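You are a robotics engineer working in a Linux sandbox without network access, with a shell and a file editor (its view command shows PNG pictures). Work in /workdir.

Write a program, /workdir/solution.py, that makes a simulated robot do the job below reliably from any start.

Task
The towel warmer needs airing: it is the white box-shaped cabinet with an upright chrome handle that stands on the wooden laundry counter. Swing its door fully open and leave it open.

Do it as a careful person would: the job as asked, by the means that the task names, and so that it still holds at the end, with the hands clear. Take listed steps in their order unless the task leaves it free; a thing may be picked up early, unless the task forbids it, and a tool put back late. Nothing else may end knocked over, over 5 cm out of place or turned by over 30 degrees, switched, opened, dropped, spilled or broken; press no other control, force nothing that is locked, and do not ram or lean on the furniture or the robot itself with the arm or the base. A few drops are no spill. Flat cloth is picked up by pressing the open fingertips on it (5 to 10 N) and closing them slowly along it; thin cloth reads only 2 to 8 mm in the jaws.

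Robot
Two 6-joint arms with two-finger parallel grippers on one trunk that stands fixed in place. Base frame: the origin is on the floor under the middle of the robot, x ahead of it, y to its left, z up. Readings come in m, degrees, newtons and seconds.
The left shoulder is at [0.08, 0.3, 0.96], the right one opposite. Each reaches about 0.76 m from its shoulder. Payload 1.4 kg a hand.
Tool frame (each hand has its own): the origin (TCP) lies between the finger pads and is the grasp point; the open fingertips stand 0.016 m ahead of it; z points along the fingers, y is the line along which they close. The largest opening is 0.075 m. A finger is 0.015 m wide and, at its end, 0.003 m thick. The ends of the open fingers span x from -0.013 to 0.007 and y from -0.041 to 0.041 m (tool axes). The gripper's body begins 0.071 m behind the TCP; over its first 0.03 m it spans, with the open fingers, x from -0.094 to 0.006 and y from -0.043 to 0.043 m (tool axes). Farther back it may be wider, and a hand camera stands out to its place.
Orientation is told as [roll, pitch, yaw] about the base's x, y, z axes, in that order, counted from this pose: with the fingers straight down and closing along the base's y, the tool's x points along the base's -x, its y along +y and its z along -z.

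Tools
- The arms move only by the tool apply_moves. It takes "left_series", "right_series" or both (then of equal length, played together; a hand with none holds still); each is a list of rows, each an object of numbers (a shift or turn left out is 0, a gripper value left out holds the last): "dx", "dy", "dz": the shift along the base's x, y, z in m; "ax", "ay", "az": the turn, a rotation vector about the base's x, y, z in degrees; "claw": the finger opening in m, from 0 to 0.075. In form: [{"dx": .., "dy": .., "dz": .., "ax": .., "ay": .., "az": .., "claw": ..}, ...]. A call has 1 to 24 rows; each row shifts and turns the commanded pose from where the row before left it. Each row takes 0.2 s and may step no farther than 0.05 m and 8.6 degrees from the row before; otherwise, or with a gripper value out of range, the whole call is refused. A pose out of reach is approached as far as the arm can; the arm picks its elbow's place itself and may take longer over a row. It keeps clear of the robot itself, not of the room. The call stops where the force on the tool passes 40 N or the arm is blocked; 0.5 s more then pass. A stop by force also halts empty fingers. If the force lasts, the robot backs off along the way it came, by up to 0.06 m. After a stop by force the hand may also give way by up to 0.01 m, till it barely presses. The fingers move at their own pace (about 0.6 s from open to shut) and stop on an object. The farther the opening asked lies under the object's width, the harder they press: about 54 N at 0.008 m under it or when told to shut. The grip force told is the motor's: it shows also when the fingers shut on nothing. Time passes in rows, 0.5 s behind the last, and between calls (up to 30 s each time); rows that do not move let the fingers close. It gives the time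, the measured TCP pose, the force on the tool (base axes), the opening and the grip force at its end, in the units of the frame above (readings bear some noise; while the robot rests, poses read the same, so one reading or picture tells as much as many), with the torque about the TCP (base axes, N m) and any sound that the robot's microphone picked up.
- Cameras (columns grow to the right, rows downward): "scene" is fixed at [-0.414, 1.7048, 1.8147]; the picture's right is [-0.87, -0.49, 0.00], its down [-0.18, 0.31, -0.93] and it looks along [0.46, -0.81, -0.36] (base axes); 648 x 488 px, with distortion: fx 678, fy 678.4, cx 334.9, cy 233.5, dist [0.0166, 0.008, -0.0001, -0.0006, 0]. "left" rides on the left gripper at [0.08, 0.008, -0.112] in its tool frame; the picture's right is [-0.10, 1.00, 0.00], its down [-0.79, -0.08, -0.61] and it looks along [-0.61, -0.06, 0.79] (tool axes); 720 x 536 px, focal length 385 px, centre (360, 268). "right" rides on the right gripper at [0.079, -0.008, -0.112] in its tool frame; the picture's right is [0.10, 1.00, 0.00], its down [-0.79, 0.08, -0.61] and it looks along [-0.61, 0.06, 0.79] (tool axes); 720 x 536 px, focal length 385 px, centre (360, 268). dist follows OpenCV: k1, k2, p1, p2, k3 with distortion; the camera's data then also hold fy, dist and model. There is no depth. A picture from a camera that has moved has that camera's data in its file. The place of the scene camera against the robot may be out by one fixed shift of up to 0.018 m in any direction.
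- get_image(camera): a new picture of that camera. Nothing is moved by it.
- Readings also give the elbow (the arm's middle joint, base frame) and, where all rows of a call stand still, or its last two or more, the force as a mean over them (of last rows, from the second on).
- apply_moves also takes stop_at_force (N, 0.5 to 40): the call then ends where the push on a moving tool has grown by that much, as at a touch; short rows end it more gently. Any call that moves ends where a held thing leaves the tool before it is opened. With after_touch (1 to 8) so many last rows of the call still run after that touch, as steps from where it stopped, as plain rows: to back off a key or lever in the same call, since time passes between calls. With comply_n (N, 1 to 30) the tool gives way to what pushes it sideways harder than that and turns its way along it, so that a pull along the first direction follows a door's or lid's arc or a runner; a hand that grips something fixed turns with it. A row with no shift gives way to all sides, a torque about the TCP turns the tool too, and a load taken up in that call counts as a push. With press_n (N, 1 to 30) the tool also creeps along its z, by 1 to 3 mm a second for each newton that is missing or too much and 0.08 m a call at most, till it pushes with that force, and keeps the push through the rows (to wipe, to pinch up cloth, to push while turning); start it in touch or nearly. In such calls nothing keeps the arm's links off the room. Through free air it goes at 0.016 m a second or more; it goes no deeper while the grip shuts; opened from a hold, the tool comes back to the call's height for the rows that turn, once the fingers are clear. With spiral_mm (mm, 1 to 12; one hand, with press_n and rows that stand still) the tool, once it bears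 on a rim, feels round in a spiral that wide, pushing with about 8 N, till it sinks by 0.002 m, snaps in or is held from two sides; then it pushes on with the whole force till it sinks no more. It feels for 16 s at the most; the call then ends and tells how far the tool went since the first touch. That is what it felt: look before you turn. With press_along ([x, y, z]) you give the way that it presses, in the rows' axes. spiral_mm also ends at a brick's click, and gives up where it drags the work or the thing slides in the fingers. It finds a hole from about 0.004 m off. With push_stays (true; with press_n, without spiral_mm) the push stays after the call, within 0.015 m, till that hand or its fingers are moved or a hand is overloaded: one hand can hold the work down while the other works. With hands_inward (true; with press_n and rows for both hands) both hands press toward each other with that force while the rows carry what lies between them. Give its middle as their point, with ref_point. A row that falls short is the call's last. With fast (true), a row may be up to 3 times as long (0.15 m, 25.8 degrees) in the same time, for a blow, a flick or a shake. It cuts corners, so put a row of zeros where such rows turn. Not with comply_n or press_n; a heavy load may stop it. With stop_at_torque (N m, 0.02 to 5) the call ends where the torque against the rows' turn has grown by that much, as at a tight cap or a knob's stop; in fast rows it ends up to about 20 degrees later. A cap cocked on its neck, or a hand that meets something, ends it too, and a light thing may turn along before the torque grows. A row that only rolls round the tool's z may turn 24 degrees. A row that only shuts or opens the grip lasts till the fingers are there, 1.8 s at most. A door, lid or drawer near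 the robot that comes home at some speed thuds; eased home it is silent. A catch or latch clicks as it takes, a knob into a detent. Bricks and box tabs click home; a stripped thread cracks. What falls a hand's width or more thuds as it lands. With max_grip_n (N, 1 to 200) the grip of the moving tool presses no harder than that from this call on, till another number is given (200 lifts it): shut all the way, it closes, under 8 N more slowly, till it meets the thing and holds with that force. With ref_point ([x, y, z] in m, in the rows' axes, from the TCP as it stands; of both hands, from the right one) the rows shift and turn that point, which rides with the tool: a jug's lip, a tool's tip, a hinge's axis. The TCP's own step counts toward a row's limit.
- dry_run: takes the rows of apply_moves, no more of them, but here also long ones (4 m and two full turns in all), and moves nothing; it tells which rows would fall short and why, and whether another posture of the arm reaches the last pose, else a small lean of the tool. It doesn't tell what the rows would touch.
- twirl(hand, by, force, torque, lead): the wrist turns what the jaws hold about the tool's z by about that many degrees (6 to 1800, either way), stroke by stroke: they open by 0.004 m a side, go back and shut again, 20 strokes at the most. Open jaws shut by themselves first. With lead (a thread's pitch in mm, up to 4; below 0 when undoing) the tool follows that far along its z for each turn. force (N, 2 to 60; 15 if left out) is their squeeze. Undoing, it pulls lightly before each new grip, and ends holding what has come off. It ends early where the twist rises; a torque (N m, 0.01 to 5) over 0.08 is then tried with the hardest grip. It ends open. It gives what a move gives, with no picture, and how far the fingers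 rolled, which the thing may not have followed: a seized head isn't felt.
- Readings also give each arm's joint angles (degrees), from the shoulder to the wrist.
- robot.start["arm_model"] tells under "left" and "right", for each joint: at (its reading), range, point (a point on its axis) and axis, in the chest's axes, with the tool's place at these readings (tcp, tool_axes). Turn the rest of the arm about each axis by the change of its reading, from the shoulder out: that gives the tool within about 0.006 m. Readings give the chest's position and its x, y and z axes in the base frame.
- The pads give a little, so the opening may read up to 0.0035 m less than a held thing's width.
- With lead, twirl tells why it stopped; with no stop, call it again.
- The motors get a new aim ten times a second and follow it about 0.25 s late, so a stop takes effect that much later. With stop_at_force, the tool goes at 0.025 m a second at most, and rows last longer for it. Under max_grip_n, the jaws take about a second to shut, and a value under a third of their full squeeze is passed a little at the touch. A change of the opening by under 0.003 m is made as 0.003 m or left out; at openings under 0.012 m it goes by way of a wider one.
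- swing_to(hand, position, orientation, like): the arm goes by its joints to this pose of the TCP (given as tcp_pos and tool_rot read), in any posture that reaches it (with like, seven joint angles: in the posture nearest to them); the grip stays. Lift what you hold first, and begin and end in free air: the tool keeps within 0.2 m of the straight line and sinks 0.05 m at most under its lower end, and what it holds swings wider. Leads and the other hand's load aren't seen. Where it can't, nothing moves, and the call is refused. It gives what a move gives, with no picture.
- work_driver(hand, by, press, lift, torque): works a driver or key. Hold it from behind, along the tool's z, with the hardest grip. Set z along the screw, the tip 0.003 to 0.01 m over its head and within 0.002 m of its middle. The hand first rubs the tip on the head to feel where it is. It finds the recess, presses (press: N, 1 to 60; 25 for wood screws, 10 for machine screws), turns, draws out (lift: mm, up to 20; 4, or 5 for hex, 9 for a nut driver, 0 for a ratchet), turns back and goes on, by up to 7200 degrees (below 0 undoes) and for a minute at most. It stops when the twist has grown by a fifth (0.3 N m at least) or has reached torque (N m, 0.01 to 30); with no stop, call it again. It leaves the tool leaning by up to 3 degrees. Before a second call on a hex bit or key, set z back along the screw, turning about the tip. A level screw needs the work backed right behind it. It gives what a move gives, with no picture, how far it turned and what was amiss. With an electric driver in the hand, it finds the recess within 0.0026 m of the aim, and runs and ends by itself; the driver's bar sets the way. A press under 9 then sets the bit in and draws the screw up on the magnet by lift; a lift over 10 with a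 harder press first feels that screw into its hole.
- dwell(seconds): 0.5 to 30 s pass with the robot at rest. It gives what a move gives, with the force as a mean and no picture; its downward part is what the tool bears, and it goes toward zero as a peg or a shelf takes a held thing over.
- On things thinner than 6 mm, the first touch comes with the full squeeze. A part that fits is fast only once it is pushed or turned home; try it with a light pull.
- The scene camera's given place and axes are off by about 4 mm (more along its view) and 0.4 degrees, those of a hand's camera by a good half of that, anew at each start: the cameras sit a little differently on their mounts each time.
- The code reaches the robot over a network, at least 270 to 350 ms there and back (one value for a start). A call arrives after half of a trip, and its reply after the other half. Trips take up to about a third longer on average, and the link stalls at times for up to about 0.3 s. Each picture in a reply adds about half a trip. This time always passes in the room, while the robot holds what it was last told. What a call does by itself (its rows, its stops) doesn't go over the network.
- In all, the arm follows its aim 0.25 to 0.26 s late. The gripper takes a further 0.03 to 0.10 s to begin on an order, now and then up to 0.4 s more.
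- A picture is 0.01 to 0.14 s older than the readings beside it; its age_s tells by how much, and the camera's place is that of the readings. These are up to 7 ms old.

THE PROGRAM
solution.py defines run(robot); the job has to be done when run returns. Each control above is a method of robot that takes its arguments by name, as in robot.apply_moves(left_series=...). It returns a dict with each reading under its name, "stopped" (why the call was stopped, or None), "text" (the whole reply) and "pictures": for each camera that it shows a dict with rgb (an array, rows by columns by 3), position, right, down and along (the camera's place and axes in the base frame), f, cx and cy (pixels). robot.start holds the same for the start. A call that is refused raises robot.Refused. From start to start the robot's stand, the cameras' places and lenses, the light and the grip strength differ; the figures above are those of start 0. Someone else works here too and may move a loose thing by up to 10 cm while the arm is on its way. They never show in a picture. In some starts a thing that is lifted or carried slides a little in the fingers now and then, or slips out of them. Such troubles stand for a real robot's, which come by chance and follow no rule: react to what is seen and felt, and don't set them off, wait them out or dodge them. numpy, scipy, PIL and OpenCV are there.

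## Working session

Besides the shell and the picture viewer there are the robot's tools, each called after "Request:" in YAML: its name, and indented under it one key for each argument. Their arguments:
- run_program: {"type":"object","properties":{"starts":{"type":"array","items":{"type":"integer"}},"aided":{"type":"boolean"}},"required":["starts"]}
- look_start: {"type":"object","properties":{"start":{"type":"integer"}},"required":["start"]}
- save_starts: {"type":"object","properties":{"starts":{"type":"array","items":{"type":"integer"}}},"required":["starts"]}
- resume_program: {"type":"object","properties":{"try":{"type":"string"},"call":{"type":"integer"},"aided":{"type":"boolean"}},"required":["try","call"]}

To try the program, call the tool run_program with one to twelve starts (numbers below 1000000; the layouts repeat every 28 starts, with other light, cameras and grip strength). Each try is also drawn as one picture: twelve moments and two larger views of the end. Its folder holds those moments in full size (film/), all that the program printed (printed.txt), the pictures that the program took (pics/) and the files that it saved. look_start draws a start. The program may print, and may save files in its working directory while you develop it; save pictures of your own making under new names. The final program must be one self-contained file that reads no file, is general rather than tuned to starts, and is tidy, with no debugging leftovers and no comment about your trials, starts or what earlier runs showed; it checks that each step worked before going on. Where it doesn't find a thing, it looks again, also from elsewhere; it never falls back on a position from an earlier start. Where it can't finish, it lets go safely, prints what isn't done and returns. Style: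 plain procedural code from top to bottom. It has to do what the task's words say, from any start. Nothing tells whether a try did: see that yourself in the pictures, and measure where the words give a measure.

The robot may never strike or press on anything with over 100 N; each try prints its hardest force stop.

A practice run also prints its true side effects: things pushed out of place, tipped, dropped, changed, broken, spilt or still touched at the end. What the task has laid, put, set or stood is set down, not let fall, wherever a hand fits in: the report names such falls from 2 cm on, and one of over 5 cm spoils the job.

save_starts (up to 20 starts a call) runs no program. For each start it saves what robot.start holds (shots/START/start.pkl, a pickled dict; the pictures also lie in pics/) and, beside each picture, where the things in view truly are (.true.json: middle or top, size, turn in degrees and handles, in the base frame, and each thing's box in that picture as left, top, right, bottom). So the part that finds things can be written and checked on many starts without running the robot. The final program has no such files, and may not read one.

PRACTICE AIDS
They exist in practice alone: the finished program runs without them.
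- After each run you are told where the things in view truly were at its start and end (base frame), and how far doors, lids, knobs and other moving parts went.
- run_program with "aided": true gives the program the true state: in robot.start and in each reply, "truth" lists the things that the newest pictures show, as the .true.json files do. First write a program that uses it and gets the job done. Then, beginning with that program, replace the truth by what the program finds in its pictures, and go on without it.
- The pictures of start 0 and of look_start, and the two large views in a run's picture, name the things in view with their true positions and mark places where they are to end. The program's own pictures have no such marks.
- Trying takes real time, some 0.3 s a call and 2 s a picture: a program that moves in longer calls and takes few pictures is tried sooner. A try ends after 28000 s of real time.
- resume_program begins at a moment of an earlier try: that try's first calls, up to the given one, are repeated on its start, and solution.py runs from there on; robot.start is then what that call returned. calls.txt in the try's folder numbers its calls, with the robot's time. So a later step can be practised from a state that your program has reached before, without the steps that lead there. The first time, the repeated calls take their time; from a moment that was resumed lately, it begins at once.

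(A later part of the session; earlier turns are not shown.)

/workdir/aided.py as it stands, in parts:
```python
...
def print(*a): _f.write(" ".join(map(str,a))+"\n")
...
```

```bash
cd /workdir; cat runs/010_start202/trace.txt; grep -h -E "FIT|ANG|LEV|claw" runs/010_start20[01]/trace.txt
```

```text
mv right 2.5 [ 0.34 -0.28  1.06] err [-1.  0.  1.] F [1.5, 0.7, 4.0] w 0.075 q [7.9, -44.1, 0.0, 135.4, 24.2, 97.3, 3.4] 
mv left 5.4 [0.34 0.28 1.06] err [1. 2. 1.] F [2.1, 0.7, 2.3] w 0.075 q [6.9, -44.0, 0.0, 135.7, 23.5, 96.2, 2.7] 
mv right 6.4 [ 0.34 -0.28  1.06] err [-1.  1.  1.] F [1.4, 0.2, 2.3] w 0.075 q [8.0, -44.1, 0.0, 135.4, 24.2, 97.4, 3.4] 
FIT [  0.65   -0.334   1.094 225.114   0.      0.   ]   91.9 0.92/92 0.78/44 0.81/8 1.00/44
LEV [  0.65   -0.334   1.094 225.114   0.      0.   ]
mv right 12.1 [ 0.34 -0.28  1.06] err [-1.  0.  1.] F [2.1, 0.3, 2.3] w 0.075 q [8.0, -44.1, 0.0, 135.5, 24.2, 97.4, 3.4] 
FIT [  0.653  -0.343   1.1   224.643   1.212  -2.285]   69.1 0.71/83 0.72/44 0.95/8 1.00/44
mv right 18.6 [ 0.523 -0.275  1.094] err [-5. -3. -3.] F [-6.1, -3.5, -2.5] w 0.075 q [14.7, -1.6, 0.0, 110.3, 0.7, 127.8, 11.7] 
FIT [  0.653  -0.339   1.095 224.563   1.785  -2.425]   58.3 0.83/54 0.66/44 0.87/6 1.00/42
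LEV [  0.654  -0.338   1.092 225.114   0.      0.   ]
mv right 22.6 [ 0.599 -0.313  1.092] err [-4.  1. -3.] F [-7.9, -0.7, -0.6] w 0.075 q [8.7, 12.6, 0.0, 110.2, -31.8, 123.7, 0.2] 
FIT [  0.651  -0.341   1.093 224.584   1.098  -3.073]   53.8 0.98/32 0.71/44 0.83/8 1.00/34
LEV [  0.652  -0.341   1.09  225.114   0.      0.   ]
mv right 27.0 [ 0.652 -0.341  1.09 ] err [-4.  1.  4.] F [-6.2, 0.8, -0.9] w 0.06 q [4.1, 22.5, 0.0, 97.1, -30.6, 119.4, 0.1] 
claw 0 0.0112
mv right 30.0 [ 0.639 -0.325  1.09 ] err [ 6. -6.  5.] F [9.8, -2.3, 1.4] w 0.0112 q [5.1, 22.0, 0.0, 98.1, -31.6, 120.6, 2.8] 
mv right 33.6 [ 0.569 -0.152  1.09 ] err [ -1. -14.   3.] F [-3.4, -5.7, 0.0] w 0.0112 q [30.3, 18.1, 0.0, 103.9, -33.7, 148.8, 4.5] 
claw 0.036 0.0362
mv right 36.6 [ 0.506 -0.123  1.09 ] err [ 2.  0. -3.] F [5.2, 3.2, 0.4] w 0.0362 q [39.8, 12.2, 0.0, 111.2, -32.4, 154.7, 0.3] 
mv right 38.6 [ 0.34 -0.28  1.06] err [2. 0. 4.] F [1.8, 2.0, 2.6] w 0.075 q [8.0, -44.1, 0.0, 135.6, 23.0, 97.5, 3.4] 
mv right 39.7 [ 0.34 -0.28  1.06] err [2. 0. 4.] F [1.4, 0.3, 1.8] w 0.075 q [8.0, -44.1, 0.0, 135.6, 23.0, 97.6, 3.5] 
ANG scene 28.5 margin 36.3   73.2 0.90/56 0.80/44 0.92/8 1.00/44
mv right 41.3 [ 0.34 -0.28  1.06] err [2. 0. 4.] F [2.4, 1.3, 1.9] w 0.075 q [8.0, -44.1, 0.0, 135.6, 23.0, 97.6, 3.5] 
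ANG right 28.0 margin 32.8   26.0 0.84/56 0.68/33 0.91/8 0.61/44
mv right 43.1 [ 0.34 -0.28  1.06] err [2. 0. 3.] F [2.1, 0.8, 1.2] w 0.075 q [8.0, -44.1, 0.0, 135.7, 23.0, 97.6, 3.5] 
ANGLE 28.5
mv right 45.7 [ 0.507 -0.307  1.114] err [-4.  0. -2.] F [-2.9, 2.5, 0.9] w 0.0 q [-14.7, -7.8, 0.0, 126.3, -28.0, 50.3, -0.3] 
mv right 47.6 [ 0.626 -0.271  1.114] err [-2. -2.  4.] F [-6.7, 1.3, -2.8] w 0.0 q [-10.3, 22.4, 0.0, 91.6, -24.7, 40.1, 0.0] 
mv right 52.0 [0.622 0.066 1.114] err [-2. -2.  6.] F [-9.2, -6.2, -2.6] w 0.0 q [30.7, 36.5, 0.0, 69.8, -17.1, 80.4, 0.4] 
mv right 53.7 [0.568 0.021 1.114] err [ 1.  3. -8.] F [8.3, 5.5, 0.9] w 0.0 q [29.6, 22.0, 0.0, 93.4, -24.6, 79.6, 0.4] 
mv right 56.5 [ 0.34 -0.28  1.06] err [2. 5. 3.] F [2.0, 2.4, 0.5] w 0.0745 q [9.7, -44.1, 0.0, 135.8, 22.8, 98.9, 4.0] 
mv right 57.6 [ 0.34 -0.28  1.06] err [2. 4. 2.] F [-0.1, 1.9, 0.7] w 0.0745 q [9.3, -44.1, 0.0, 136.1, 22.7, 98.6, 4.0] 
ANG scene 78.5 margin 47.0   50.3 0.90/56 0.76/44 0.91/8 0.76/44
mv right 59.3 [ 0.34 -0.28  1.06] err [1. 4. 1.] F [1.5, -0.1, 0.4] w 0.0745 q [9.3, -44.1, 0.0, 136.1, 22.8, 98.6, 4.0] 
ANG right 77.0 margin 7.0   28.0 0.77/41 0.00/0 0.00/0 1.00/36
mv right 61.0 [ 0.34 -0.28  1.06] err [1. 4. 1.] F [0.6, 1.3, 1.0] w 0.0745 q [9.3, -44.2, 0.0, 136.1, 22.8, 98.6, 4.0] 
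ANGLE 78.5
mv left 64.4 [0.594 0.035 1.064] err [-4. -0. -0.] F [-5.4, 3.8, -0.8] w 0.0 q [37.5, 28.8, 0.0, 93.4, -31.0, 132.4, 0.7] 
mv left 67.8 [0.711 0.189 1.064] err [-2. -0.  4.] F [-8.6, 2.1, -1.0] w 0.0 q [14.7, 37.3, 0.0, 79.9, -27.7, 109.9, 0.3] 
mv left 69.0 [0.714 0.191 1.064] err [-2. -2.  5.] F [-9.5, 1.0, -1.1] w 0.0 q [14.4, 37.7, 0.0, 79.3, -27.4, 109.5, 0.3] 
mv left 70.0 [0.717 0.193 1.064] err [-2. -1.  5.] F [-5.9, 0.8, -1.7] w 0.0 q [14.0, 38.2, 0.0, 78.3, -27.0, 109.2, 0.3] 
mv left 71.1 [0.72  0.196 1.064] err [-2. -2.  5.] F [-5.9, 0.9, -0.8] w 0.0 q [13.8, 38.8, 0.0, 77.4, -26.8, 109.0, 0.3] 
mv left 72.1 [0.723 0.198 1.064] err [-2. -1.  5.] F [-5.8, 0.8, 0.1] w 0.0 q [13.3, 39.5, 0.0, 76.3, -26.4, 108.5, 0.3] 
mv left 73.2 [0.726 0.201 1.064] err [-2. -1.  6.] F [-3.0, 0.4, -0.6] w 0.0 q [13.0, 40.1, 0.0, 75.2, -25.9, 108.2, 0.3] 
mv left 74.3 [0.729 0.203 1.064] err [-2. -1.  5.] F [-7.0, 0.7, -1.3] w 0.0 q [12.7, 40.6, 0.0, 74.4, -25.4, 107.8, 0.3] 
mv left 75.3 [0.732 0.205 1.064] err [-2. -1.  6.] F [-9.6, 1.3, -1.4] w 0.0 q [12.4, 41.2, 0.0, 73.4, -25.1, 107.5, 0.3] 
mv left 76.4 [0.735 0.207 1.064] err [-2. -1.  6.] F [-7.7, 1.6, -0.5] w 0.0 q [12.0, 41.8, 0.0, 72.3, -24.7, 107.1, 0.3] 
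mv left 77.5 [0.738 0.21  1.064] err [-2. -1.  6.] F [1.4, -0.6, 0.2] w 0.0 q [11.8, 42.6, 0.0, 70.8, -24.0, 107.0, 0.3] 
mv left 78.6 [0.741 0.212 1.064] err [-2. -1.  6.] F [-8.0, 1.5, 0.1] w 0.0 q [11.5, 43.2, 0.0, 70.0, -23.8, 106.6, 0.3] 
mv left 79.7 [0.744 0.214 1.064] err [-2. -1.  6.] F [-7.4, 1.2, -1.8] w 0.0 q [11.2, 44.0, 0.0, 68.5, -23.1, 106.4, 0.3] 
mv left 80.7 [0.748 0.216 1.064] err [-2. -1.  6.] F [-6.8, 1.2, -0.8] w 0.0 q [10.9, 44.6, 0.0, 67.6, -22.7, 106.0, 0.3] 
mv left 81.8 [0.751 0.218 1.064] err [-2. -1.  6.] F [-8.9, 1.3, -1.2] w 0.0 q [10.6, 45.3, 0.0, 66.2, -22.2, 105.7, 0.3] 
mv left 82.8 [0.754 0.22  1.064] err [-2. -1.  6.] F [-7.2, 1.0, -0.3] w 0.0 q [10.3, 46.0, 0.0, 64.8, -21.3, 105.4, 0.3] 
mv left 83.9 [0.757 0.222 1.064] err [-2. -1.  6.] F [-8.2, 0.2, -0.8] w 0.0 q [10.0, 47.0, 0.0, 63.2, -20.8, 105.3, 0.3] 
mv left 85.0 [0.761 0.224 1.064] err [-2. -1.  6.] F [-7.1, 1.7, -1.5] w 0.0 q [9.8, 47.9, 0.0, 61.7, -20.2, 105.0, 0.3] 
mv left 86.0 [0.764 0.226 1.064] err [-2. -1.  6.] F [-9.6, 1.4, -1.4] w 0.0 q [9.5, 48.7, 0.0, 60.3, -19.5, 104.6, 0.3] 
mv left 87.1 [0.767 0.228 1.064] err [-2. -1.  6.] F [-13.9, 1.9, -2.6] w 0.0 q [9.2, 49.7, 0.0, 58.5, -18.7, 104.3, 0.3] 
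mv left 88.1 [0.771 0.23  1.064] err [-2. -2.  6.] F [-12.6, 0.7, -1.8] w 0.0 q [9.1, 50.5, 0.0, 56.6, -17.4, 104.3, 0.3] 
mv left 89.2 [0.774 0.232 1.064] err [-5. -4.  6.] F [-18.3, 2.6, -1.7] w 0.0 q [9.1, 50.8, 0.0, 55.1, -15.2, 104.3, 0.3] 
mv left 90.2 [0.777 0.234 1.064] err [-8. -5.  6.] F [-24.0, 1.7, -2.1] w 0.0 q [9.1, 51.1, 0.0, 53.9, -13.5, 104.3, 0.2] 
mv left 91.9 [0.708 0.227 1.064] err [ 4.  1. -5.] F [9.7, -1.4, 0.0] w 0.0 q [10.0, 36.5, 0.0, 82.6, -28.5, 105.1, 0.3] 
mv left 94.8 [0.34 0.28 1.06] err [ 4. -2.  5.] F [1.2, -1.7, 3.5] w 0.0745 q [8.4, -44.1, 0.0, 135.7, 22.4, 97.8, 3.5] 
mv right 95.8 [ 0.34 -0.28  1.06] err [1. 4. 0.] F [1.7, 0.2, 0.4] w 0.0745 q [9.2, -44.2, 0.0, 136.2, 22.9, 98.5, 4.0] 
ANG scene 109.5 margin 16.7   35.5 0.82/56 0.00/0 0.00/0 0.95/44
mv right 97.5 [ 0.34 -0.28  1.06] err [1. 4. 0.] F [0.8, 0.0, -1.0] w 0.0745 q [9.2, -44.2, 0.0, 136.2, 22.9, 98.5, 4.0] 
ANG right 111.5 margin 8.4   36.9 0.88/48 0.00/0 0.00/0 1.00/38
mv right 99.1 [ 0.34 -0.28  1.06] err [1. 4. 0.] F [0.4, 0.0, 0.8] w 0.0745 q [9.2, -44.2, 0.0, 136.2, 22.9, 98.5, 4.0] 
ANGLE 109.5
FIT [  0.593  -0.334   1.096 225.257   0.      0.   ]   72.6 0.92/59 0.72/44 0.92/8 1.00/44
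LEV [  0.593  -0.334   1.096 225.257   0.      0.   ]
FIT [  0.579  -0.355   1.06  221.938   3.425   1.635]   68.7 0.77/79 0.73/31 1.00/8 1.00/43
FIT [  0.583  -0.341   1.071 222.447   3.322  -0.354]   59.2 0.88/46 0.69/44 0.84/7 1.00/43
LEV [  0.586  -0.336   1.073 225.257   0.      0.   ]
FIT [  0.589  -0.337   1.067 223.533   3.966  -0.149]   47.4 0.98/30 0.64/42 0.76/8 1.00/32
LEV [  0.59   -0.336   1.068 225.257   0.      0.   ]
claw 0 0.0118
claw 0.036 0.0364
ANG scene 28.5 margin 28.7   64.2 0.79/56 0.74/44 0.95/8 1.00/44
ANG right 24.0 margin 8.4    2.8 0.30/53 0.42/44 0.17/8 0.91/44
ANGLE 28.5
ANG scene 79.0 margin 9.2   58.4 0.74/56 0.65/44 0.97/8 1.00/44
ANG right 79.0 margin 8.0   25.6 0.72/35 0.00/0 0.00/0 1.00/42
ANGLE 79.0
ANG scene 111.0 margin 39.1   50.8 0.58/56 0.69/44 0.97/8 1.00/44
ANG right 111.0 margin 12.6   33.5 0.85/41 0.00/0 0.00/0 1.00/43
ANGLE 111.0
FIT [  0.587  -0.27    1.081 224.834   0.      0.   ]   72.3 0.92/67 0.66/44 0.78/8 1.00/44
LEV [  0.587  -0.27    1.081 224.834   0.      0.   ]
FIT [  0.583  -0.271   1.093 224.148   0.429  -1.684]   58.5 0.73/74 0.67/44 0.83/8 0.96/39
FIT [  0.581  -0.267   1.088 224.122   1.88   -1.821]   58.3 0.82/52 0.71/44 0.92/5 1.00/41
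LEV [  0.582  -0.266   1.086 224.834   0.      0.   ]
FIT [  0.58   -0.268   1.087 224.085   1.792  -1.557]   56.2 0.99/32 0.73/44 0.93/8 1.00/32
LEV [  0.58   -0.268   1.086 224.834   0.      0.   ]
claw 0 0.0114
claw 0.036 0.0364
ANG scene 28.5 margin 34.3   68.3 0.81/56 0.80/44 0.95/8 1.00/44
ANG right 28.5 margin 10.0   -1.3 0.46/29 0.00/0 0.00/0 0.76/24
ANGLE 29.0
ANG scene 78.0 margin 51.8   61.6 0.78/56 0.72/44 0.88/8 1.00/44
ANG right 78.5 margin 5.2   21.7 0.81/23 0.00/0 0.00/0 1.00/37
ANGLE 78.0
ANG scene 110.0 margin 38.8   44.5 0.76/47 0.78/35 0.89/8 0.87/43
ANG right 110.0 margin 5.8   28.1 0.92/28 0.00/0 0.00/0 1.00/40
ANGLE 110.0
```

View /workdir/runs/010_start202/film.png

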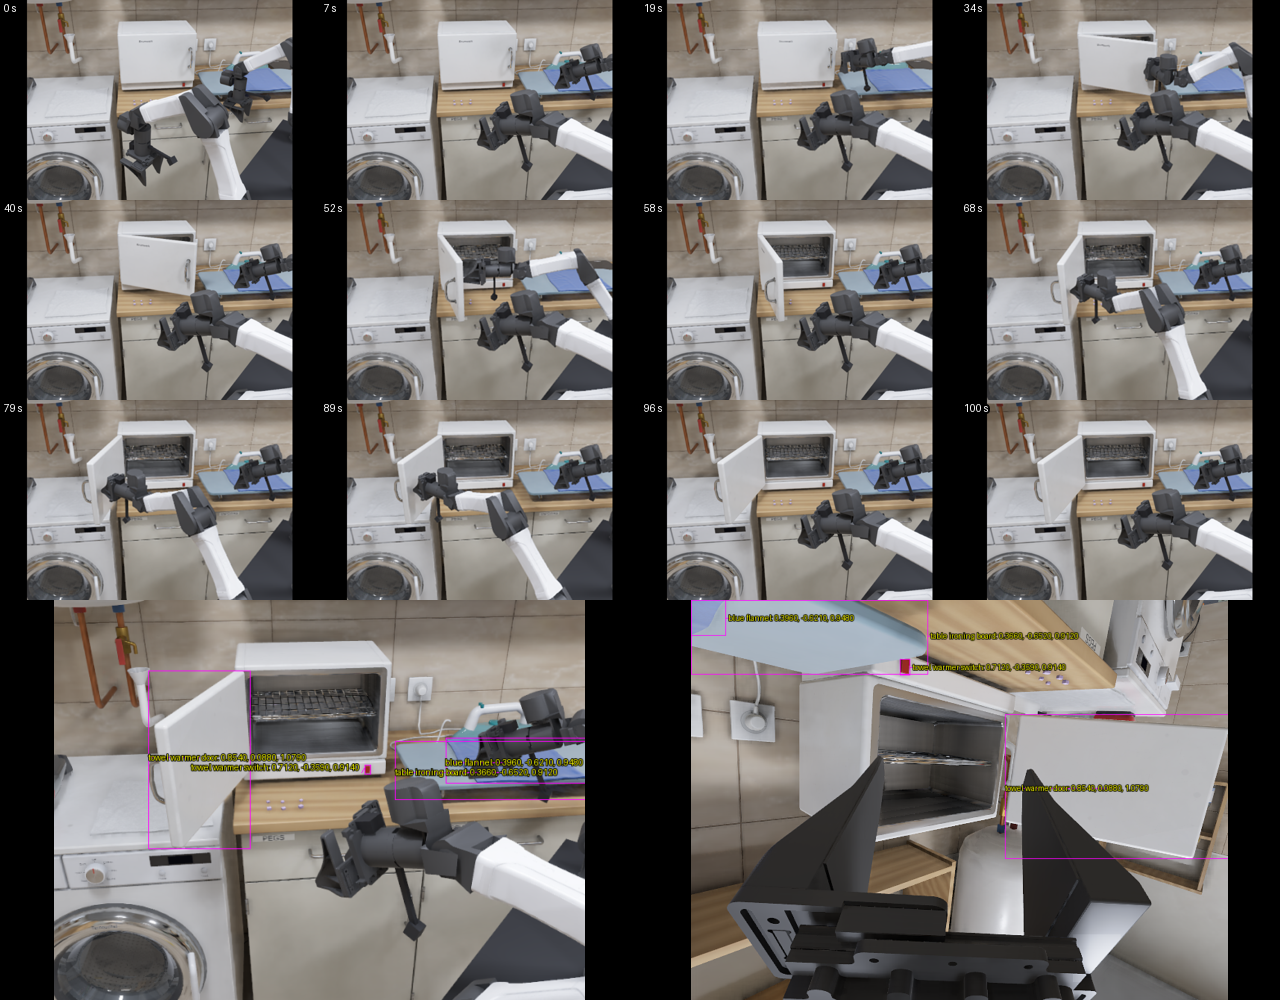

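Request:
run_program:
  starts: [203,204,205,206,207,208,209,210,211,212,213,214]

```text
start 203: the program ran to its end; ended at 97 s after 61 calls; force stops 0; side effects: none; picture: runs/011_start203/film.png
truly, at the start (base frame, m): towel warmer door middle [0.747, -0.253, 1.079], turned to 0.0 degrees (shut 0.0, open 110.0); towel warmer switch middle [0.642, -0.359, 0.914], turned to -7.0 degrees (shut -7.0, open 7.0); bath salt crystal middle [0.683, -0.111, 0.884], turned 82.0 degrees; bath salt crystal middle [0.706, -0.139, 0.883], turned 84.0 degrees; bath salt crystal middle [0.712, -0.075, 0.883], turned 68.0 degrees; pegs drawer middle [0.717, -0.272, 0.744], slid to 0.0 (shut 0.0, open 0.37); bath salt crystal middle [0.74, -0.102, 0.883], turned 96.0 degrees; bath salt crystal middle [0.741, -0.051, 0.884], turned 55.0 degrees; blue flannel middle [0.326, -0.621, 0.948], its own corners [[0.323, -0.843, 0.948], [0.538, -0.631, 0.95], [0.33, -0.41, 0.949], [0.115, -0.622, 0.949]], 100% lying open; bath salt crystal middle [0.769, -0.077, 0.883], turned 74.0 degrees; table ironing board middle [0.296, -0.652, 0.912], turned -135.0 degrees; capsules drawer middle [0.363, -0.625, 0.744], slid to 0.0 (shut 0.0, open 0.37)
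truly, at the end (base frame, m): towel warmer door middle [0.783, 0.088, 1.079], turned to 110.0 degrees (shut 0.0, open 110.0); towel warmer switch middle [0.642, -0.359, 0.914], turned to -7.0 degrees (shut -7.0, open 7.0); blue flannel middle [0.326, -0.621, 0.948], its own corners [[0.323, -0.843, 0.948], [0.538, -0.631, 0.95], [0.33, -0.41, 0.949], [0.115, -0.622, 0.949]], 100% lying open; table ironing board middle [0.296, -0.652, 0.912], turned -135.0 degrees; bath salt crystal middle [0.683, -0.111, 0.884], turned 82.0 degrees; bath salt crystal middle [0.706, -0.139, 0.883], turned 84.0 degrees
truly, parts that move: towel warmer door turns from 0 (shut) to 110 (open) degrees: 0 at the start, 0 to 110 on the way, 110 at the end; towel warmer switch turns from -7 (shut) to 7 (open) degrees: -7 at the start, -7 to -7 on the way, -7 at the end; pegs drawer slides from 0 (shut) to 370 (open) mm: 0 at the start, 0 to 0 on the way, 0 at the end; capsules drawer slides from 0 (shut) to 370 (open) mm: 0 at the start, 0 to 0 on the way, 0 at the end; tumble dryer start button slides from 0 (shut) to 2 (open) mm: -0 at the start, -0 to -0 on the way, -0 at the end; tumble dryer power button slides from 0 (shut) to 2 (open) mm: -0 at the start, -0 to -0 on the way, -0 at the end; tumble dryer program dial turns from 0 (shut) to 315 (open) degrees: -0 at the start, -0 to -0 on the way, -0 at the end
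The towel warmer's door stands at its stop, about 109 degrees open, and the hands are clear.

start 204: the program ran to its end; ended at 94 s after 61 calls; force stops 0; side effects: none; picture: runs/011_start204/film.png
truly, at the start (base frame, m): towel warmer door middle [0.782, -0.218, 1.079], turned to 0.0 degrees (shut 0.0, open 110.0); blue flannel middle [0.361, -0.586, 0.948], its own corners [[0.359, -0.808, 0.948], [0.574, -0.596, 0.95], [0.365, -0.375, 0.949], [0.15, -0.587, 0.949]], 100% lying open; table ironing board middle [0.331, -0.617, 0.912], turned -135.0 degrees; capsules drawer middle [0.399, -0.59, 0.744], slid to 0.0 (shut 0.0, open 0.37); towel warmer switch middle [0.677, -0.324, 0.914], turned to -7.0 degrees (shut -7.0, open 7.0)
truly, at the end (base frame, m): towel warmer door middle [0.819, 0.123, 1.079], turned to 110.0 degrees (shut 0.0, open 110.0); blue flannel middle [0.361, -0.586, 0.948], its own corners [[0.359, -0.808, 0.948], [0.574, -0.596, 0.95], [0.365, -0.375, 0.949], [0.15, -0.587, 0.949]], 100% lying open; table ironing board middle [0.331, -0.617, 0.912], turned -135.0 degrees; towel warmer switch middle [0.677, -0.324, 0.914], turned to -7.0 degrees (shut -7.0, open 7.0)
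truly, parts that move: towel warmer door turns from 0 (shut) to 110 (open) degrees: 0 at the start, 0 to 110 on the way, 110 at the end; capsules drawer slides from 0 (shut) to 370 (open) mm: 0 at the start, 0 to 0 on the way, 0 at the end; towel warmer switch turns from -7 (shut) to 7 (open) degrees: -7 at the start, -7 to -7 on the way, -7 at the end; pegs drawer slides from 0 (shut) to 370 (open) mm: 0 at the start, 0 to 0 on the way, 0 at the end; tumble dryer program dial turns from 0 (shut) to 315 (open) degrees: -0 at the start, -0 to -0 on the way, -0 at the end
The towel warmer's door stands at its stop, about 110 degrees open, and the hands are clear.

start 205: the program ran to its end; ended at 97 s after 61 calls; force stops 0; side effects: none; picture: runs/011_start205/film.png
truly, at the start (base frame, m): towel warmer door middle [0.747, -0.253, 1.079], turned to 0.0 degrees (shut 0.0, open 110.0); towel warmer switch middle [0.642, -0.359, 0.914], turned to -7.0 degrees (shut -7.0, open 7.0); bath salt crystal middle [0.683, -0.111, 0.884], turned 82.0 degrees; bath salt crystal middle [0.706, -0.139, 0.883], turned 84.0 degrees; bath salt crystal middle [0.712, -0.075, 0.883], turned 68.0 degrees; pegs drawer middle [0.717, -0.272, 0.744], slid to 0.0 (shut 0.0, open 0.37); bath salt crystal middle [0.74, -0.102, 0.883], turned 96.0 degrees; bath salt crystal middle [0.741, -0.051, 0.884], turned 55.0 degrees; blue flannel middle [0.326, -0.621, 0.948], its own corners [[0.323, -0.843, 0.948], [0.538, -0.631, 0.95], [0.33, -0.41, 0.949], [0.115, -0.622, 0.949]], 100% lying open; bath salt crystal middle [0.769, -0.077, 0.883], turned 74.0 degrees; table ironing board middle [0.296, -0.652, 0.912], turned -135.0 degrees; capsules drawer middle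 [0.363, -0.625, 0.744], slid to 0.0 (shut 0.0, open 0.37)
truly, at the end (base frame, m): towel warmer door middle [0.783, 0.088, 1.079], turned to 110.0 degrees (shut 0.0, open 110.0); towel warmer switch middle [0.642, -0.359, 0.914], turned to -7.0 degrees (shut -7.0, open 7.0); blue flannel middle [0.326, -0.621, 0.948], its own corners [[0.323, -0.843, 0.948], [0.538, -0.631, 0.95], [0.33, -0.41, 0.949], [0.115, -0.622, 0.949]], 100% lying open; table ironing board middle [0.296, -0.652, 0.912], turned -135.0 degrees; bath salt crystal middle [0.683, -0.111, 0.884], turned 82.0 degrees; bath salt crystal middle [0.706, -0.139, 0.883], turned 84.0 degrees
truly, parts that move: towel warmer door turns from 0 (shut) to 110 (open) degrees: 0 at the start, 0 to 110 on the way, 110 at the end; towel warmer switch turns from -7 (shut) to 7 (open) degrees: -7 at the start, -7 to -7 on the way, -7 at the end; pegs drawer slides from 0 (shut) to 370 (open) mm: 0 at the start, 0 to 0 on the way, 0 at the end; capsules drawer slides from 0 (shut) to 370 (open) mm: 0 at the start, 0 to 0 on the way, 0 at the end; tumble dryer start button slides from 0 (shut) to 2 (open) mm: -0 at the start, -0 to -0 on the way, -0 at the end; tumble dryer power button slides from 0 (shut) to 2 (open) mm: -0 at the start, -0 to -0 on the way, -0 at the end; tumble dryer program dial turns from 0 (shut) to 315 (open) degrees: -0 at the start, -0 to -0 on the way, -0 at the end
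The towel warmer's door stands at its stop, about 109 degrees open, and the hands are clear.

start 206: the program ran to its end; ended at 91 s after 61 calls; force stops 0; side effects: none; picture: runs/011_start206/film.png
truly, at the start (base frame, m): towel warmer door middle [0.782, -0.147, 1.079], turned to 0.0 degrees (shut 0.0, open 110.0); blue flannel middle [0.361, -0.515, 0.948], its own corners [[0.359, -0.737, 0.948], [0.574, -0.525, 0.95], [0.365, -0.305, 0.95], [0.15, -0.516, 0.949]], 100% lying open; table ironing board middle [0.331, -0.546, 0.912], turned -135.0 degrees; capsules drawer middle [0.399, -0.519, 0.744], slid to 0.0 (shut 0.0, open 0.37); iron heat dial middle [0.506, -0.739, 0.959], turned to 0.0 degrees (shut 0.0, open 270.0); iron middle [0.516, -0.728, 0.956], turned -135.0 degrees
truly, at the end (base frame, m): towel warmer door middle [0.819, 0.194, 1.079], turned to 110.0 degrees (shut 0.0, open 110.0); blue flannel middle [0.361, -0.515, 0.948], its own corners [[0.359, -0.737, 0.948], [0.574, -0.525, 0.95], [0.365, -0.305, 0.95], [0.15, -0.516, 0.949]], 100% lying open; table ironing board middle [0.331, -0.546, 0.912], turned -135.0 degrees; towel warmer switch middle [0.677, -0.253, 0.914], turned to -7.0 degrees (shut -7.0, open 7.0); capsules drawer middle [0.399, -0.519, 0.744], slid to 0.0 (shut 0.0, open 0.37)
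truly, parts that move: towel warmer door turns from 0 (shut) to 110 (open) degrees: 0 at the start, 0 to 110 on the way, 110 at the end; capsules drawer slides from 0 (shut) to 370 (open) mm: 0 at the start, 0 to 0 on the way, 0 at the end; iron heat dial turns from 0 (shut) to 270 (open) degrees: 0 at the start, 0 to 0 on the way, 0 at the end; towel warmer switch turns from -7 (shut) to 7 (open) degrees: -7 at the start, -7 to -7 on the way, -7 at the end; pegs drawer slides from 0 (shut) to 370 (open) mm: 0 at the start, 0 to 0 on the way, 0 at the end; tumble dryer start button slides from 0 (shut) to 2 (open) mm: -0 at the start, -0 to -0 on the way, -0 at the end; tumble dryer power button slides from 0 (shut) to 2 (open) mm: -0 at the start, -0 to -0 on the way, -0 at the end; tumble dryer program dial turns from 0 (shut) to 315 (open) degrees: -0 at the start, -0 to -0 on the way, -0 at the end
The towel warmer's door stands at its stop, about 111 degrees open, and the hands are clear.

start 207: the program ran to its end; ended at 96 s after 60 calls; force stops 0; side effects: none; picture: runs/011_start207/film.png
truly, at the start (base frame, m): towel warmer door middle [0.747, -0.253, 1.079], turned to 0.0 degrees (shut 0.0, open 110.0); pegs drawer middle [0.717, -0.272, 0.744], slid to 0.0 (shut 0.0, open 0.37); blue flannel middle [0.326, -0.621, 0.948], its own corners [[0.323, -0.843, 0.948], [0.538, -0.631, 0.95], [0.33, -0.41, 0.949], [0.115, -0.622, 0.949]], 100% lying open; table ironing board middle [0.296, -0.652, 0.912], turned -135.0 degrees; capsules drawer middle [0.363, -0.625, 0.744], slid to 0.0 (shut 0.0, open 0.37)
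truly, at the end (base frame, m): towel warmer door middle [0.783, 0.088, 1.079], turned to 110.0 degrees (shut 0.0, open 110.0); towel warmer switch middle [0.642, -0.359, 0.914], turned to -7.0 degrees (shut -7.0, open 7.0); blue flannel middle [0.326, -0.621, 0.948], its own corners [[0.323, -0.843, 0.948], [0.538, -0.631, 0.95], [0.33, -0.41, 0.949], [0.115, -0.622, 0.949]], 100% lying open; table ironing board middle [0.296, -0.652, 0.912], turned -135.0 degrees; bath salt crystal middle [0.683, -0.111, 0.884], turned 82.0 degrees; bath salt crystal middle [0.706, -0.139, 0.883], turned 84.0 degrees
truly, parts that move: towel warmer door turns from 0 (shut) to 110 (open) degrees: 0 at the start, 0 to 110 on the way, 110 at the end; pegs drawer slides from 0 (shut) to 370 (open) mm: 0 at the start, 0 to 0 on the way, 0 at the end; capsules drawer slides from 0 (shut) to 370 (open) mm: 0 at the start, 0 to 0 on the way, 0 at the end; towel warmer switch turns from -7 (shut) to 7 (open) degrees: -7 at the start, -7 to -7 on the way, -7 at the end; tumble dryer start button slides from 0 (shut) to 2 (open) mm: -0 at the start, -0 to -0 on the way, -0 at the end; tumble dryer power button slides from 0 (shut) to 2 (open) mm: -0 at the start, -0 to -0 on the way, -0 at the end; tumble dryer program dial turns from 0 (shut) to 315 (open) degrees: -0 at the start, -0 to -0 on the way, -0 at the end
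The towel warmer's door stands at its stop, about 109 degrees open, and the hands are clear.

start 208: the program ran to its end; ended at 95 s after 62 calls; force stops 0; side effects: none; picture: runs/011_start208/film.png
truly, at the start (base frame, m): towel warmer door middle [0.782, -0.147, 1.079], turned to 0.0 degrees (shut 0.0, open 110.0); blue flannel middle [0.361, -0.515, 0.948], its own corners [[0.359, -0.737, 0.948], [0.574, -0.525, 0.95], [0.364, -0.306, 0.949], [0.15, -0.516, 0.949]], 100% lying open; table ironing board middle [0.331, -0.546, 0.912], turned -135.0 degrees; capsules drawer middle [0.399, -0.519, 0.744], slid to 0.0 (shut 0.0, open 0.37); iron heat dial middle [0.506, -0.739, 0.959], turned to 0.0 degrees (shut 0.0, open 270.0); iron middle [0.516, -0.728, 0.956], turned -135.0 degrees
truly, at the end (base frame, m): towel warmer door middle [0.819, 0.194, 1.079], turned to 110.0 degrees (shut 0.0, open 110.0); blue flannel middle [0.361, -0.515, 0.948], its own corners [[0.359, -0.737, 0.948], [0.574, -0.525, 0.95], [0.364, -0.306, 0.949], [0.15, -0.516, 0.949]], 100% lying open; table ironing board middle [0.331, -0.546, 0.912], turned -135.0 degrees; towel warmer switch middle [0.677, -0.253, 0.914], turned to -7.0 degrees (shut -7.0, open 7.0); capsules drawer middle [0.399, -0.519, 0.744], slid to 0.0 (shut 0.0, open 0.37)
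truly, parts that move: towel warmer door turns from 0 (shut) to 110 (open) degrees: 0 at the start, 0 to 110 on the way, 110 at the end; capsules drawer slides from 0 (shut) to 370 (open) mm: 0 at the start, 0 to 0 on the way, 0 at the end; iron heat dial turns from 0 (shut) to 270 (open) degrees: 0 at the start, 0 to 0 on the way, 0 at the end; towel warmer switch turns from -7 (shut) to 7 (open) degrees: -7 at the start, -7 to -7 on the way, -7 at the end; pegs drawer slides from 0 (shut) to 370 (open) mm: 0 at the start, 0 to 0 on the way, 0 at the end; tumble dryer start button slides from 0 (shut) to 2 (open) mm: -0 at the start, -0 to -0 on the way, -0 at the end; tumble dryer power button slides from 0 (shut) to 2 (open) mm: -0 at the start, -0 to -0 on the way, -0 at the end; tumble dryer program dial turns from 0 (shut) to 315 (open) degrees: -0 at the start, -0 to -0 on the way, -0 at the end
The towel warmer's door stands at its stop, about 110 degrees open, and the hands are clear.

start 209: the program ran to its end; ended at 91 s after 58 calls; force stops 0; side effects: none; picture: runs/011_start209/film.png
truly, at the start (base frame, m): towel warmer door middle [0.747, -0.253, 1.079], turned to 0.0 degrees (shut 0.0, open 110.0); towel warmer switch middle [0.642, -0.359, 0.914], turned to -7.0 degrees (shut -7.0, open 7.0); bath salt crystal middle [0.683, -0.111, 0.884], turned 82.0 degrees; bath salt crystal middle [0.706, -0.139, 0.883], turned 84.0 degrees; bath salt crystal middle [0.712, -0.075, 0.883], turned 68.0 degrees; pegs drawer middle [0.717, -0.272, 0.744], slid to 0.0 (shut 0.0, open 0.37); bath salt crystal middle [0.74, -0.102, 0.883], turned 96.0 degrees; bath salt crystal middle [0.741, -0.051, 0.884], turned 55.0 degrees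; blue flannel middle [0.326, -0.621, 0.948], its own corners [[0.323, -0.843, 0.948], [0.538, -0.631, 0.95], [0.33, -0.41, 0.949], [0.115, -0.622, 0.949]], 100% lying open; bath salt crystal middle [0.769, -0.077, 0.883], turned 74.0 degrees; table ironing board middle [0.296, -0.652, 0.912], turned -135.0 degrees; capsules drawer middle [0.363, -0.625, 0.744], slid to 0.0 (shut 0.0, open 0.37)
truly, at the end (base frame, m): towel warmer door middle [0.783, 0.088, 1.079], turned to 110.0 degrees (shut 0.0, open 110.0); towel warmer switch middle [0.642, -0.359, 0.914], turned to -7.0 degrees (shut -7.0, open 7.0); blue flannel middle [0.326, -0.621, 0.948], its own corners [[0.323, -0.843, 0.948], [0.538, -0.631, 0.95], [0.33, -0.41, 0.949], [0.115, -0.622, 0.949]], 100% lying open; table ironing board middle [0.296, -0.652, 0.912], turned -135.0 degrees; bath salt crystal middle [0.683, -0.111, 0.884], turned 82.0 degrees; bath salt crystal middle [0.706, -0.139, 0.883], turned 84.0 degrees
truly, parts that move: towel warmer door turns from 0 (shut) to 110 (open) degrees: 0 at the start, 0 to 110 on the way, 110 at the end; towel warmer switch turns from -7 (shut) to 7 (open) degrees: -7 at the start, -7 to -7 on the way, -7 at the end; pegs drawer slides from 0 (shut) to 370 (open) mm: 0 at the start, 0 to 0 on the way, 0 at the end; capsules drawer slides from 0 (shut) to 370 (open) mm: 0 at the start, 0 to 0 on the way, 0 at the end; tumble dryer start button slides from 0 (shut) to 2 (open) mm: -0 at the start, -0 to -0 on the way, -0 at the end; tumble dryer power button slides from 0 (shut) to 2 (open) mm: -0 at the start, -0 to -0 on the way, -0 at the end; tumble dryer program dial turns from 0 (shut) to 315 (open) degrees: -0 at the start, -0 to -0 on the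 way, -0 at the end
The towel warmer's door stands at its stop, about 110 degrees open, and the hands are clear.

start 210: the program ran to its end; ended at 93 s after 62 calls; force stops 0; side effects: none; picture: runs/011_start210/film.png
truly, at the start (base frame, m): towel warmer door middle [0.782, -0.147, 1.079], turned to 0.0 degrees (shut 0.0, open 110.0); blue flannel middle [0.362, -0.516, 0.948], its own corners [[0.358, -0.738, 0.948], [0.575, -0.528, 0.95], [0.367, -0.307, 0.95], [0.151, -0.516, 0.949]], 100% lying open; table ironing board middle [0.332, -0.547, 0.912], turned -135.0 degrees; capsules drawer middle [0.399, -0.519, 0.744], slid to 0.0 (shut 0.0, open 0.37); iron heat dial middle [0.506, -0.739, 0.959], turned to 0.0 degrees (shut 0.0, open 270.0); iron middle [0.516, -0.728, 0.956], turned -135.0 degrees
truly, at the end (base frame, m): towel warmer door middle [0.819, 0.194, 1.079], turned to 110.0 degrees (shut 0.0, open 110.0); blue flannel middle [0.362, -0.516, 0.948], its own corners [[0.358, -0.738, 0.948], [0.575, -0.528, 0.95], [0.367, -0.307, 0.95], [0.151, -0.516, 0.949]], 100% lying open; table ironing board middle [0.332, -0.547, 0.912], turned -135.0 degrees; towel warmer switch middle [0.677, -0.253, 0.914], turned to -7.0 degrees (shut -7.0, open 7.0); capsules drawer middle [0.399, -0.519, 0.744], slid to 0.0 (shut 0.0, open 0.37)
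truly, parts that move: towel warmer door turns from 0 (shut) to 110 (open) degrees: 0 at the start, 0 to 110 on the way, 110 at the end; capsules drawer slides from 0 (shut) to 370 (open) mm: 0 at the start, 0 to 0 on the way, 0 at the end; iron heat dial turns from 0 (shut) to 270 (open) degrees: 0 at the start, 0 to 0 on the way, 0 at the end; towel warmer switch turns from -7 (shut) to 7 (open) degrees: -7 at the start, -7 to -7 on the way, -7 at the end; pegs drawer slides from 0 (shut) to 370 (open) mm: 0 at the start, 0 to 0 on the way, 0 at the end; tumble dryer start button slides from 0 (shut) to 2 (open) mm: -0 at the start, -0 to -0 on the way, -0 at the end; tumble dryer power button slides from 0 (shut) to 2 (open) mm: -0 at the start, -0 to -0 on the way, -0 at the end; tumble dryer program dial turns from 0 (shut) to 315 (open) degrees: -0 at the start, -0 to -0 on the way, -0 at the end
The towel warmer's door stands at its stop, about 110 degrees open, and the hands are clear.

start 211: the program ran to its end; ended at 89 s after 59 calls; force stops 0; side effects: none; picture: runs/011_start211/film.png
truly, at the start (base frame, m): towel warmer door middle [0.782, -0.147, 1.079], turned to 0.0 degrees (shut 0.0, open 110.0); blue flannel middle [0.361, -0.515, 0.948], its own corners [[0.359, -0.737, 0.948], [0.574, -0.525, 0.95], [0.364, -0.305, 0.949], [0.15, -0.516, 0.949]], 100% lying open; table ironing board middle [0.331, -0.546, 0.912], turned -135.0 degrees; capsules drawer middle [0.399, -0.519, 0.744], slid to 0.0 (shut 0.0, open 0.37); iron heat dial middle [0.506, -0.739, 0.959], turned to 0.0 degrees (shut 0.0, open 270.0); iron middle [0.516, -0.728, 0.956], turned -135.0 degrees
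truly, at the end (base frame, m): towel warmer door middle [0.819, 0.194, 1.079], turned to 110.0 degrees (shut 0.0, open 110.0); blue flannel middle [0.361, -0.515, 0.948], its own corners [[0.359, -0.737, 0.948], [0.574, -0.525, 0.95], [0.364, -0.305, 0.949], [0.15, -0.516, 0.949]], 100% lying open; table ironing board middle [0.331, -0.546, 0.912], turned -135.0 degrees; towel warmer switch middle [0.677, -0.253, 0.914], turned to -7.0 degrees (shut -7.0, open 7.0); capsules drawer middle [0.399, -0.519, 0.744], slid to 0.0 (shut 0.0, open 0.37)
truly, parts that move: towel warmer door turns from 0 (shut) to 110 (open) degrees: 0 at the start, 0 to 110 on the way, 110 at the end; capsules drawer slides from 0 (shut) to 370 (open) mm: 0 at the start, 0 to 0 on the way, 0 at the end; iron heat dial turns from 0 (shut) to 270 (open) degrees: 0 at the start, 0 to 0 on the way, 0 at the end; towel warmer switch turns from -7 (shut) to 7 (open) degrees: -7 at the start, -7 to -7 on the way, -7 at the end; pegs drawer slides from 0 (shut) to 370 (open) mm: 0 at the start, 0 to 0 on the way, 0 at the end; tumble dryer start button slides from 0 (shut) to 2 (open) mm: -0 at the start, -0 to -0 on the way, -0 at the end; tumble dryer power button slides from 0 (shut) to 2 (open) mm: -0 at the start, -0 to -0 on the way, -0 at the end; tumble dryer program dial turns from 0 (shut) to 315 (open) degrees: -0 at the start, -0 to -0 on the way, -0 at the end
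The towel warmer's door stands at its stop, about 110 degrees open, and the hands are clear.

start 212: the program ran to its end; ended at 96 s after 63 calls; force stops 0; side effects: none; picture: runs/011_start212/film.png
truly, at the start (base frame, m): towel warmer door middle [0.747, -0.183, 1.079], turned to 0.0 degrees (shut 0.0, open 110.0); blue flannel middle [0.326, -0.55, 0.948], its own corners [[0.323, -0.772, 0.948], [0.538, -0.56, 0.95], [0.328, -0.341, 0.949], [0.115, -0.551, 0.949]], 100% lying open; table ironing board middle [0.296, -0.581, 0.912], turned -135.0 degrees; capsules drawer middle [0.363, -0.554, 0.744], slid to 0.0 (shut 0.0, open 0.37); iron heat dial middle [0.47, -0.774, 0.959], turned to 0.0 degrees (shut 0.0, open 270.0); iron middle [0.481, -0.764, 0.956], turned -135.0 degrees
truly, at the end (base frame, m): towel warmer door middle [0.783, 0.159, 1.079], turned to 110.0 degrees (shut 0.0, open 110.0); blue flannel middle [0.326, -0.55, 0.948], its own corners [[0.323, -0.772, 0.948], [0.538, -0.56, 0.95], [0.328, -0.341, 0.949], [0.115, -0.551, 0.949]], 100% lying open; table ironing board middle [0.296, -0.581, 0.912], turned -135.0 degrees; towel warmer switch middle [0.642, -0.288, 0.914], turned to -7.0 degrees (shut -7.0, open 7.0); capsules drawer middle [0.363, -0.554, 0.744], slid to 0.0 (shut 0.0, open 0.37)
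truly, parts that move: towel warmer door turns from 0 (shut) to 110 (open) degrees: 0 at the start, 0 to 110 on the way, 110 at the end; capsules drawer slides from 0 (shut) to 370 (open) mm: 0 at the start, 0 to 0 on the way, 0 at the end; iron heat dial turns from 0 (shut) to 270 (open) degrees: 0 at the start, 0 to 0 on the way, 0 at the end; towel warmer switch turns from -7 (shut) to 7 (open) degrees: -7 at the start, -7 to -7 on the way, -7 at the end; pegs drawer slides from 0 (shut) to 370 (open) mm: 0 at the start, 0 to 0 on the way, 0 at the end; tumble dryer start button slides from 0 (shut) to 2 (open) mm: -0 at the start, -0 to -0 on the way, -0 at the end; tumble dryer power button slides from 0 (shut) to 2 (open) mm: -0 at the start, -0 to -0 on the way, -0 at the end; tumble dryer program dial turns from 0 (shut) to 315 (open) degrees: -0 at the start, -0 to -0 on the way, -0 at the end
The towel warmer's door stands at its stop, about 110 degrees open, and the hands are clear.

start 213: the program ran to its end; ended at 100 s after 67 calls; force stops 0; side effects: none; picture: runs/011_start213/film.png
truly, at the start (base frame, m): towel warmer door middle [0.782, -0.218, 1.079], turned to 0.0 degrees (shut 0.0, open 110.0); blue flannel middle [0.361, -0.586, 0.948], its own corners [[0.359, -0.808, 0.948], [0.574, -0.596, 0.95], [0.365, -0.375, 0.949], [0.15, -0.587, 0.949]], 100% lying open; table ironing board middle [0.331, -0.617, 0.912], turned -135.0 degrees; capsules drawer middle [0.399, -0.59, 0.744], slid to 0.0 (shut 0.0, open 0.37); towel warmer switch middle [0.677, -0.324, 0.914], turned to -7.0 degrees (shut -7.0, open 7.0)
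truly, at the end (base frame, m): towel warmer door middle [0.819, 0.123, 1.079], turned to 110.0 degrees (shut 0.0, open 110.0); blue flannel middle [0.361, -0.586, 0.948], its own corners [[0.359, -0.808, 0.948], [0.574, -0.596, 0.95], [0.365, -0.375, 0.949], [0.15, -0.587, 0.949]], 100% lying open; table ironing board middle [0.331, -0.617, 0.912], turned -135.0 degrees; towel warmer switch middle [0.677, -0.324, 0.914], turned to -7.0 degrees (shut -7.0, open 7.0); capsules drawer middle [0.399, -0.59, 0.744], slid to 0.0 (shut 0.0, open 0.37)
truly, parts that move: towel warmer door turns from 0 (shut) to 110 (open) degrees: 0 at the start, 0 to 110 on the way, 110 at the end; capsules drawer slides from 0 (shut) to 370 (open) mm: 0 at the start, 0 to 0 on the way, 0 at the end; towel warmer switch turns from -7 (shut) to 7 (open) degrees: -7 at the start, -7 to -7 on the way, -7 at the end; pegs drawer slides from 0 (shut) to 370 (open) mm: 0 at the start, 0 to 0 on the way, 0 at the end; tumble dryer start button slides from 0 (shut) to 2 (open) mm: -0 at the start, -0 to -0 on the way, -0 at the end; tumble dryer power button slides from 0 (shut) to 2 (open) mm: -0 at the start, -0 to -0 on the way, -0 at the end; tumble dryer program dial turns from 0 (shut) to 315 (open) degrees: -0 at the start, -0 to -0 on the way, -0 at the end
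The towel warmer's door stands at its stop, about 110 degrees open, and the hands are clear.

start 214: the program ran to its end; ended at 87 s after 56 calls; force stops 0; side effects: none; picture: runs/011_start214/film.png
truly, at the start (base frame, m): towel warmer door middle [0.747, -0.183, 1.079], turned to 0.0 degrees (shut 0.0, open 110.0); blue flannel middle [0.326, -0.55, 0.948], its own corners [[0.323, -0.772, 0.948], [0.538, -0.56, 0.95], [0.33, -0.339, 0.949], [0.115, -0.551, 0.949]], 100% lying open; table ironing board middle [0.296, -0.581, 0.912], turned -135.0 degrees; capsules drawer middle [0.363, -0.554, 0.744], slid to 0.0 (shut 0.0, open 0.37); iron heat dial middle [0.47, -0.774, 0.959], turned to 0.0 degrees (shut 0.0, open 270.0); iron middle [0.481, -0.764, 0.956], turned -135.0 degrees
truly, at the end (base frame, m): towel warmer door middle [0.783, 0.159, 1.079], turned to 110.0 degrees (shut 0.0, open 110.0); blue flannel middle [0.326, -0.55, 0.948], its own corners [[0.323, -0.772, 0.948], [0.538, -0.56, 0.95], [0.33, -0.339, 0.949], [0.115, -0.551, 0.949]], 100% lying open; table ironing board middle [0.296, -0.581, 0.912], turned -135.0 degrees; towel warmer switch middle [0.642, -0.288, 0.914], turned to -7.0 degrees (shut -7.0, open 7.0); capsules drawer middle [0.363, -0.554, 0.744], slid to 0.0 (shut 0.0, open 0.37)
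truly, parts that move: towel warmer door turns from 0 (shut) to 110 (open) degrees: 0 at the start, 0 to 110 on the way, 110 at the end; capsules drawer slides from 0 (shut) to 370 (open) mm: 0 at the start, 0 to 0 on the way, 0 at the end; iron heat dial turns from 0 (shut) to 270 (open) degrees: 0 at the start, 0 to 0 on the way, 0 at the end; towel warmer switch turns from -7 (shut) to 7 (open) degrees: -7 at the start, -7 to -7 on the way, -7 at the end; pegs drawer slides from 0 (shut) to 370 (open) mm: 0 at the start, 0 to 0 on the way, 0 at the end; tumble dryer start button slides from 0 (shut) to 2 (open) mm: -0 at the start, -0 to -0 on the way, -0 at the end; tumble dryer power button slides from 0 (shut) to 2 (open) mm: -0 at the start, -0 to -0 on the way, -0 at the end
The towel warmer's door stands at its stop, about 110 degrees open, and the hands are clear.
```

```bash
cd /workdir; cat > st.py <<'E'
import sys,glob,re,numpy as np
for d in sorted(sum((glob.glob('runs/'+p) for p in sys.argv[1:]),[])):
    L=open(d+'/trace.txt').read().split('\n')
    fits=['None' if 'None' in l else '/'.join(re.findall(r'(\d\.\d\d)/',l)[:2]) for l in L if l.startswith('FIT')]
    ang=[f"{l.split()[1][0]}{l.split()[2]}(m{l.split()[4]},{l.split()[6][:4]})" for l in L if l.startswith('ANG ')]
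    F={h:max([np.linalg.norm(eval(re.search(r'F (\[.*?\])',l)[1])) for l in L if l.startswith('mv '+h)]+[0]) for h in('left','right')}
    n=sum(l.startswith('mv left') for l in L)-5
    w=[l.split()[2] for l in L if l.startswith('claw 0 ')]
    print(d[5:],' '.join(fits),'|',' '.join(ang),'|',[l.split()[1] for l in L if l.startswith('ANGLE')],w,f"FL{F['left']:.0f} FR{F['right']:.0f} end{101+.6*n:.1f}")
E
python st.py '011*'
```

```text
011_start203 0.92/0.70 0.74/0.77 0.86/0.68 0.99/0.68 | s29.5(m35.3,0.81) r28.5(m16.8,0.32) s77.0(m22.0,0.68) r83.0(m3.4,0.74) s109.0(m34.3,0.64) r111.0(m8.0,0.84) | ['29.5', '77.0', '109.0'] ['0.0115'] FL20 FR8 end111.2
011_start204 0.92/0.78 0.71/0.70 0.93/0.74 0.96/0.67 | s28.5(m49.1,0.89) r28.5(m15.7,0.26) s76.5(m31.7,0.85) r79.5(m2.6,0.67) s110.0(m37.1,0.85) r115.0(m0.6,0.71) | ['28.5', '76.5', '110.0'] ['0.0118'] FL21 FR16 end111.2
011_start205 0.91/0.72 0.75/0.71 0.88/0.64 0.99/0.68 | s29.5(m36.2,0.92) r29.5(m26.8,0.80) s78.5(m50.7,0.85) r82.0(m5.2,0.85) s109.0(m47.8,0.79) r109.5(m9.1,0.83) | ['29.5', '78.5', '109.0'] ['0.012'] FL19 FR12 end111.2
011_start206 0.91/0.68 0.72/0.70 0.84/0.70 0.96/0.68 | s28.5(m39.4,0.90) r24.5(m11.5,0.40) s79.5(m42.7,0.73) r77.0(m3.2,0.77) s111.0(m48.5,0.72) r110.0(m4.0,0.92) | ['28.5', '79.5', '111.0'] ['0.0113'] FL22 FR13 end111.2
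011_start207 0.93/0.76 0.77/0.67 0.92/0.72 0.97/0.71 | s29.5(m18.9,0.90) r29.0(m6.6,0.84) s78.5(m57.2,0.81) r79.0(m9.3,0.86) s109.0(m23.0,0.90) r110.5(m6.0,0.81) | ['29.5', '78.5', '109.0'] ['0.0112'] FL18 FR10 end110.6
011_start208 0.93/0.75 0.72/0.72 0.87/0.69 1.00/0.68 | s28.0(m36.4,0.88) r23.5(m14.0,0.37) s78.0(m51.8,0.84) r77.5(m5.4,0.90) s109.5(m45.8,0.73) r110.0(m5.3,0.94) | ['28.0', '78.5', '109.5'] ['0.0112'] FL23 FR15 end111.8
011_start209 0.92/0.72 0.72/0.68 0.87/0.72 0.98/0.68 | s29.0(m29.6,0.85) r11.5(m0.5,0.30) s77.5(m53.6,0.83) r73.5(m4.4,0.80) s110.0(m52.9,0.75) r100.5(m2.6,0.80) | ['29.0', '77.5', '110.0'] ['0.0113'] FL22 FR10 end109.4
011_start210 0.93/0.73 0.72/0.76 0.92/0.68 0.96/0.68 | s29.0(m40.5,0.91) r23.5(m5.8,0.38) s80.0(m33.4,0.81) r78.0(m5.5,0.77) s110.5(m46.2,0.89) r108.5(m4.4,0.88) | ['29.0', '80.0', '110.5'] ['0.0111'] FL25 FR14 end111.8
011_start211 0.93/0.65 0.71/0.71 0.86/0.71 0.96/0.68 | s29.0(m39.3,0.92) r-3.0(m3.4,0.48) s79.5(m53.1,0.85) r81.0(m7.1,0.86) s109.5(m36.9,0.81) r112.0(m5.3,0.87) | ['29.0', '79.5', '109.5'] ['0.0115'] FL25 FR16 end110.0
011_start212 0.92/0.67 0.72/0.68 0.85/0.68 0.98/0.68 | s28.0(m35.7,0.93) r27.5(m12.6,0.40) s78.5(m66.4,0.90) r68.5(m2.5,0.72) s110.5(m7.3,0.80) r99.0(m0.3,0.75) | ['28.0', '78.5', '110.5'] ['0.0112'] FL22 FR13 end112.4
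011_start213 0.90/0.69 0.73/0.70 0.83/0.66 0.93/0.68 | s28.5(m39.4,0.90) r28.0(m23.6,0.60) s77.5(m46.7,0.74) r77.5(m5.9,0.69) s110.5(m46.6,0.78) r110.5(m3.6,0.79) | ['28.5', '77.5', '110.5'] ['0.0112'] FL25 FR11 end114.8
011_start214 0.94/0.77 0.74/0.70 0.85/0.76 0.99/0.69 | s29.5(m61.5,0.88) r24.0(m6.3,0.21) s79.0(m50.3,0.86) r79.0(m8.5,0.95) s110.0(m38.5,0.72) r113.0(m4.2,0.85) | ['29.5', '79.0', '110.0'] ['0.0112'] FL18 FR12 end108.2
```

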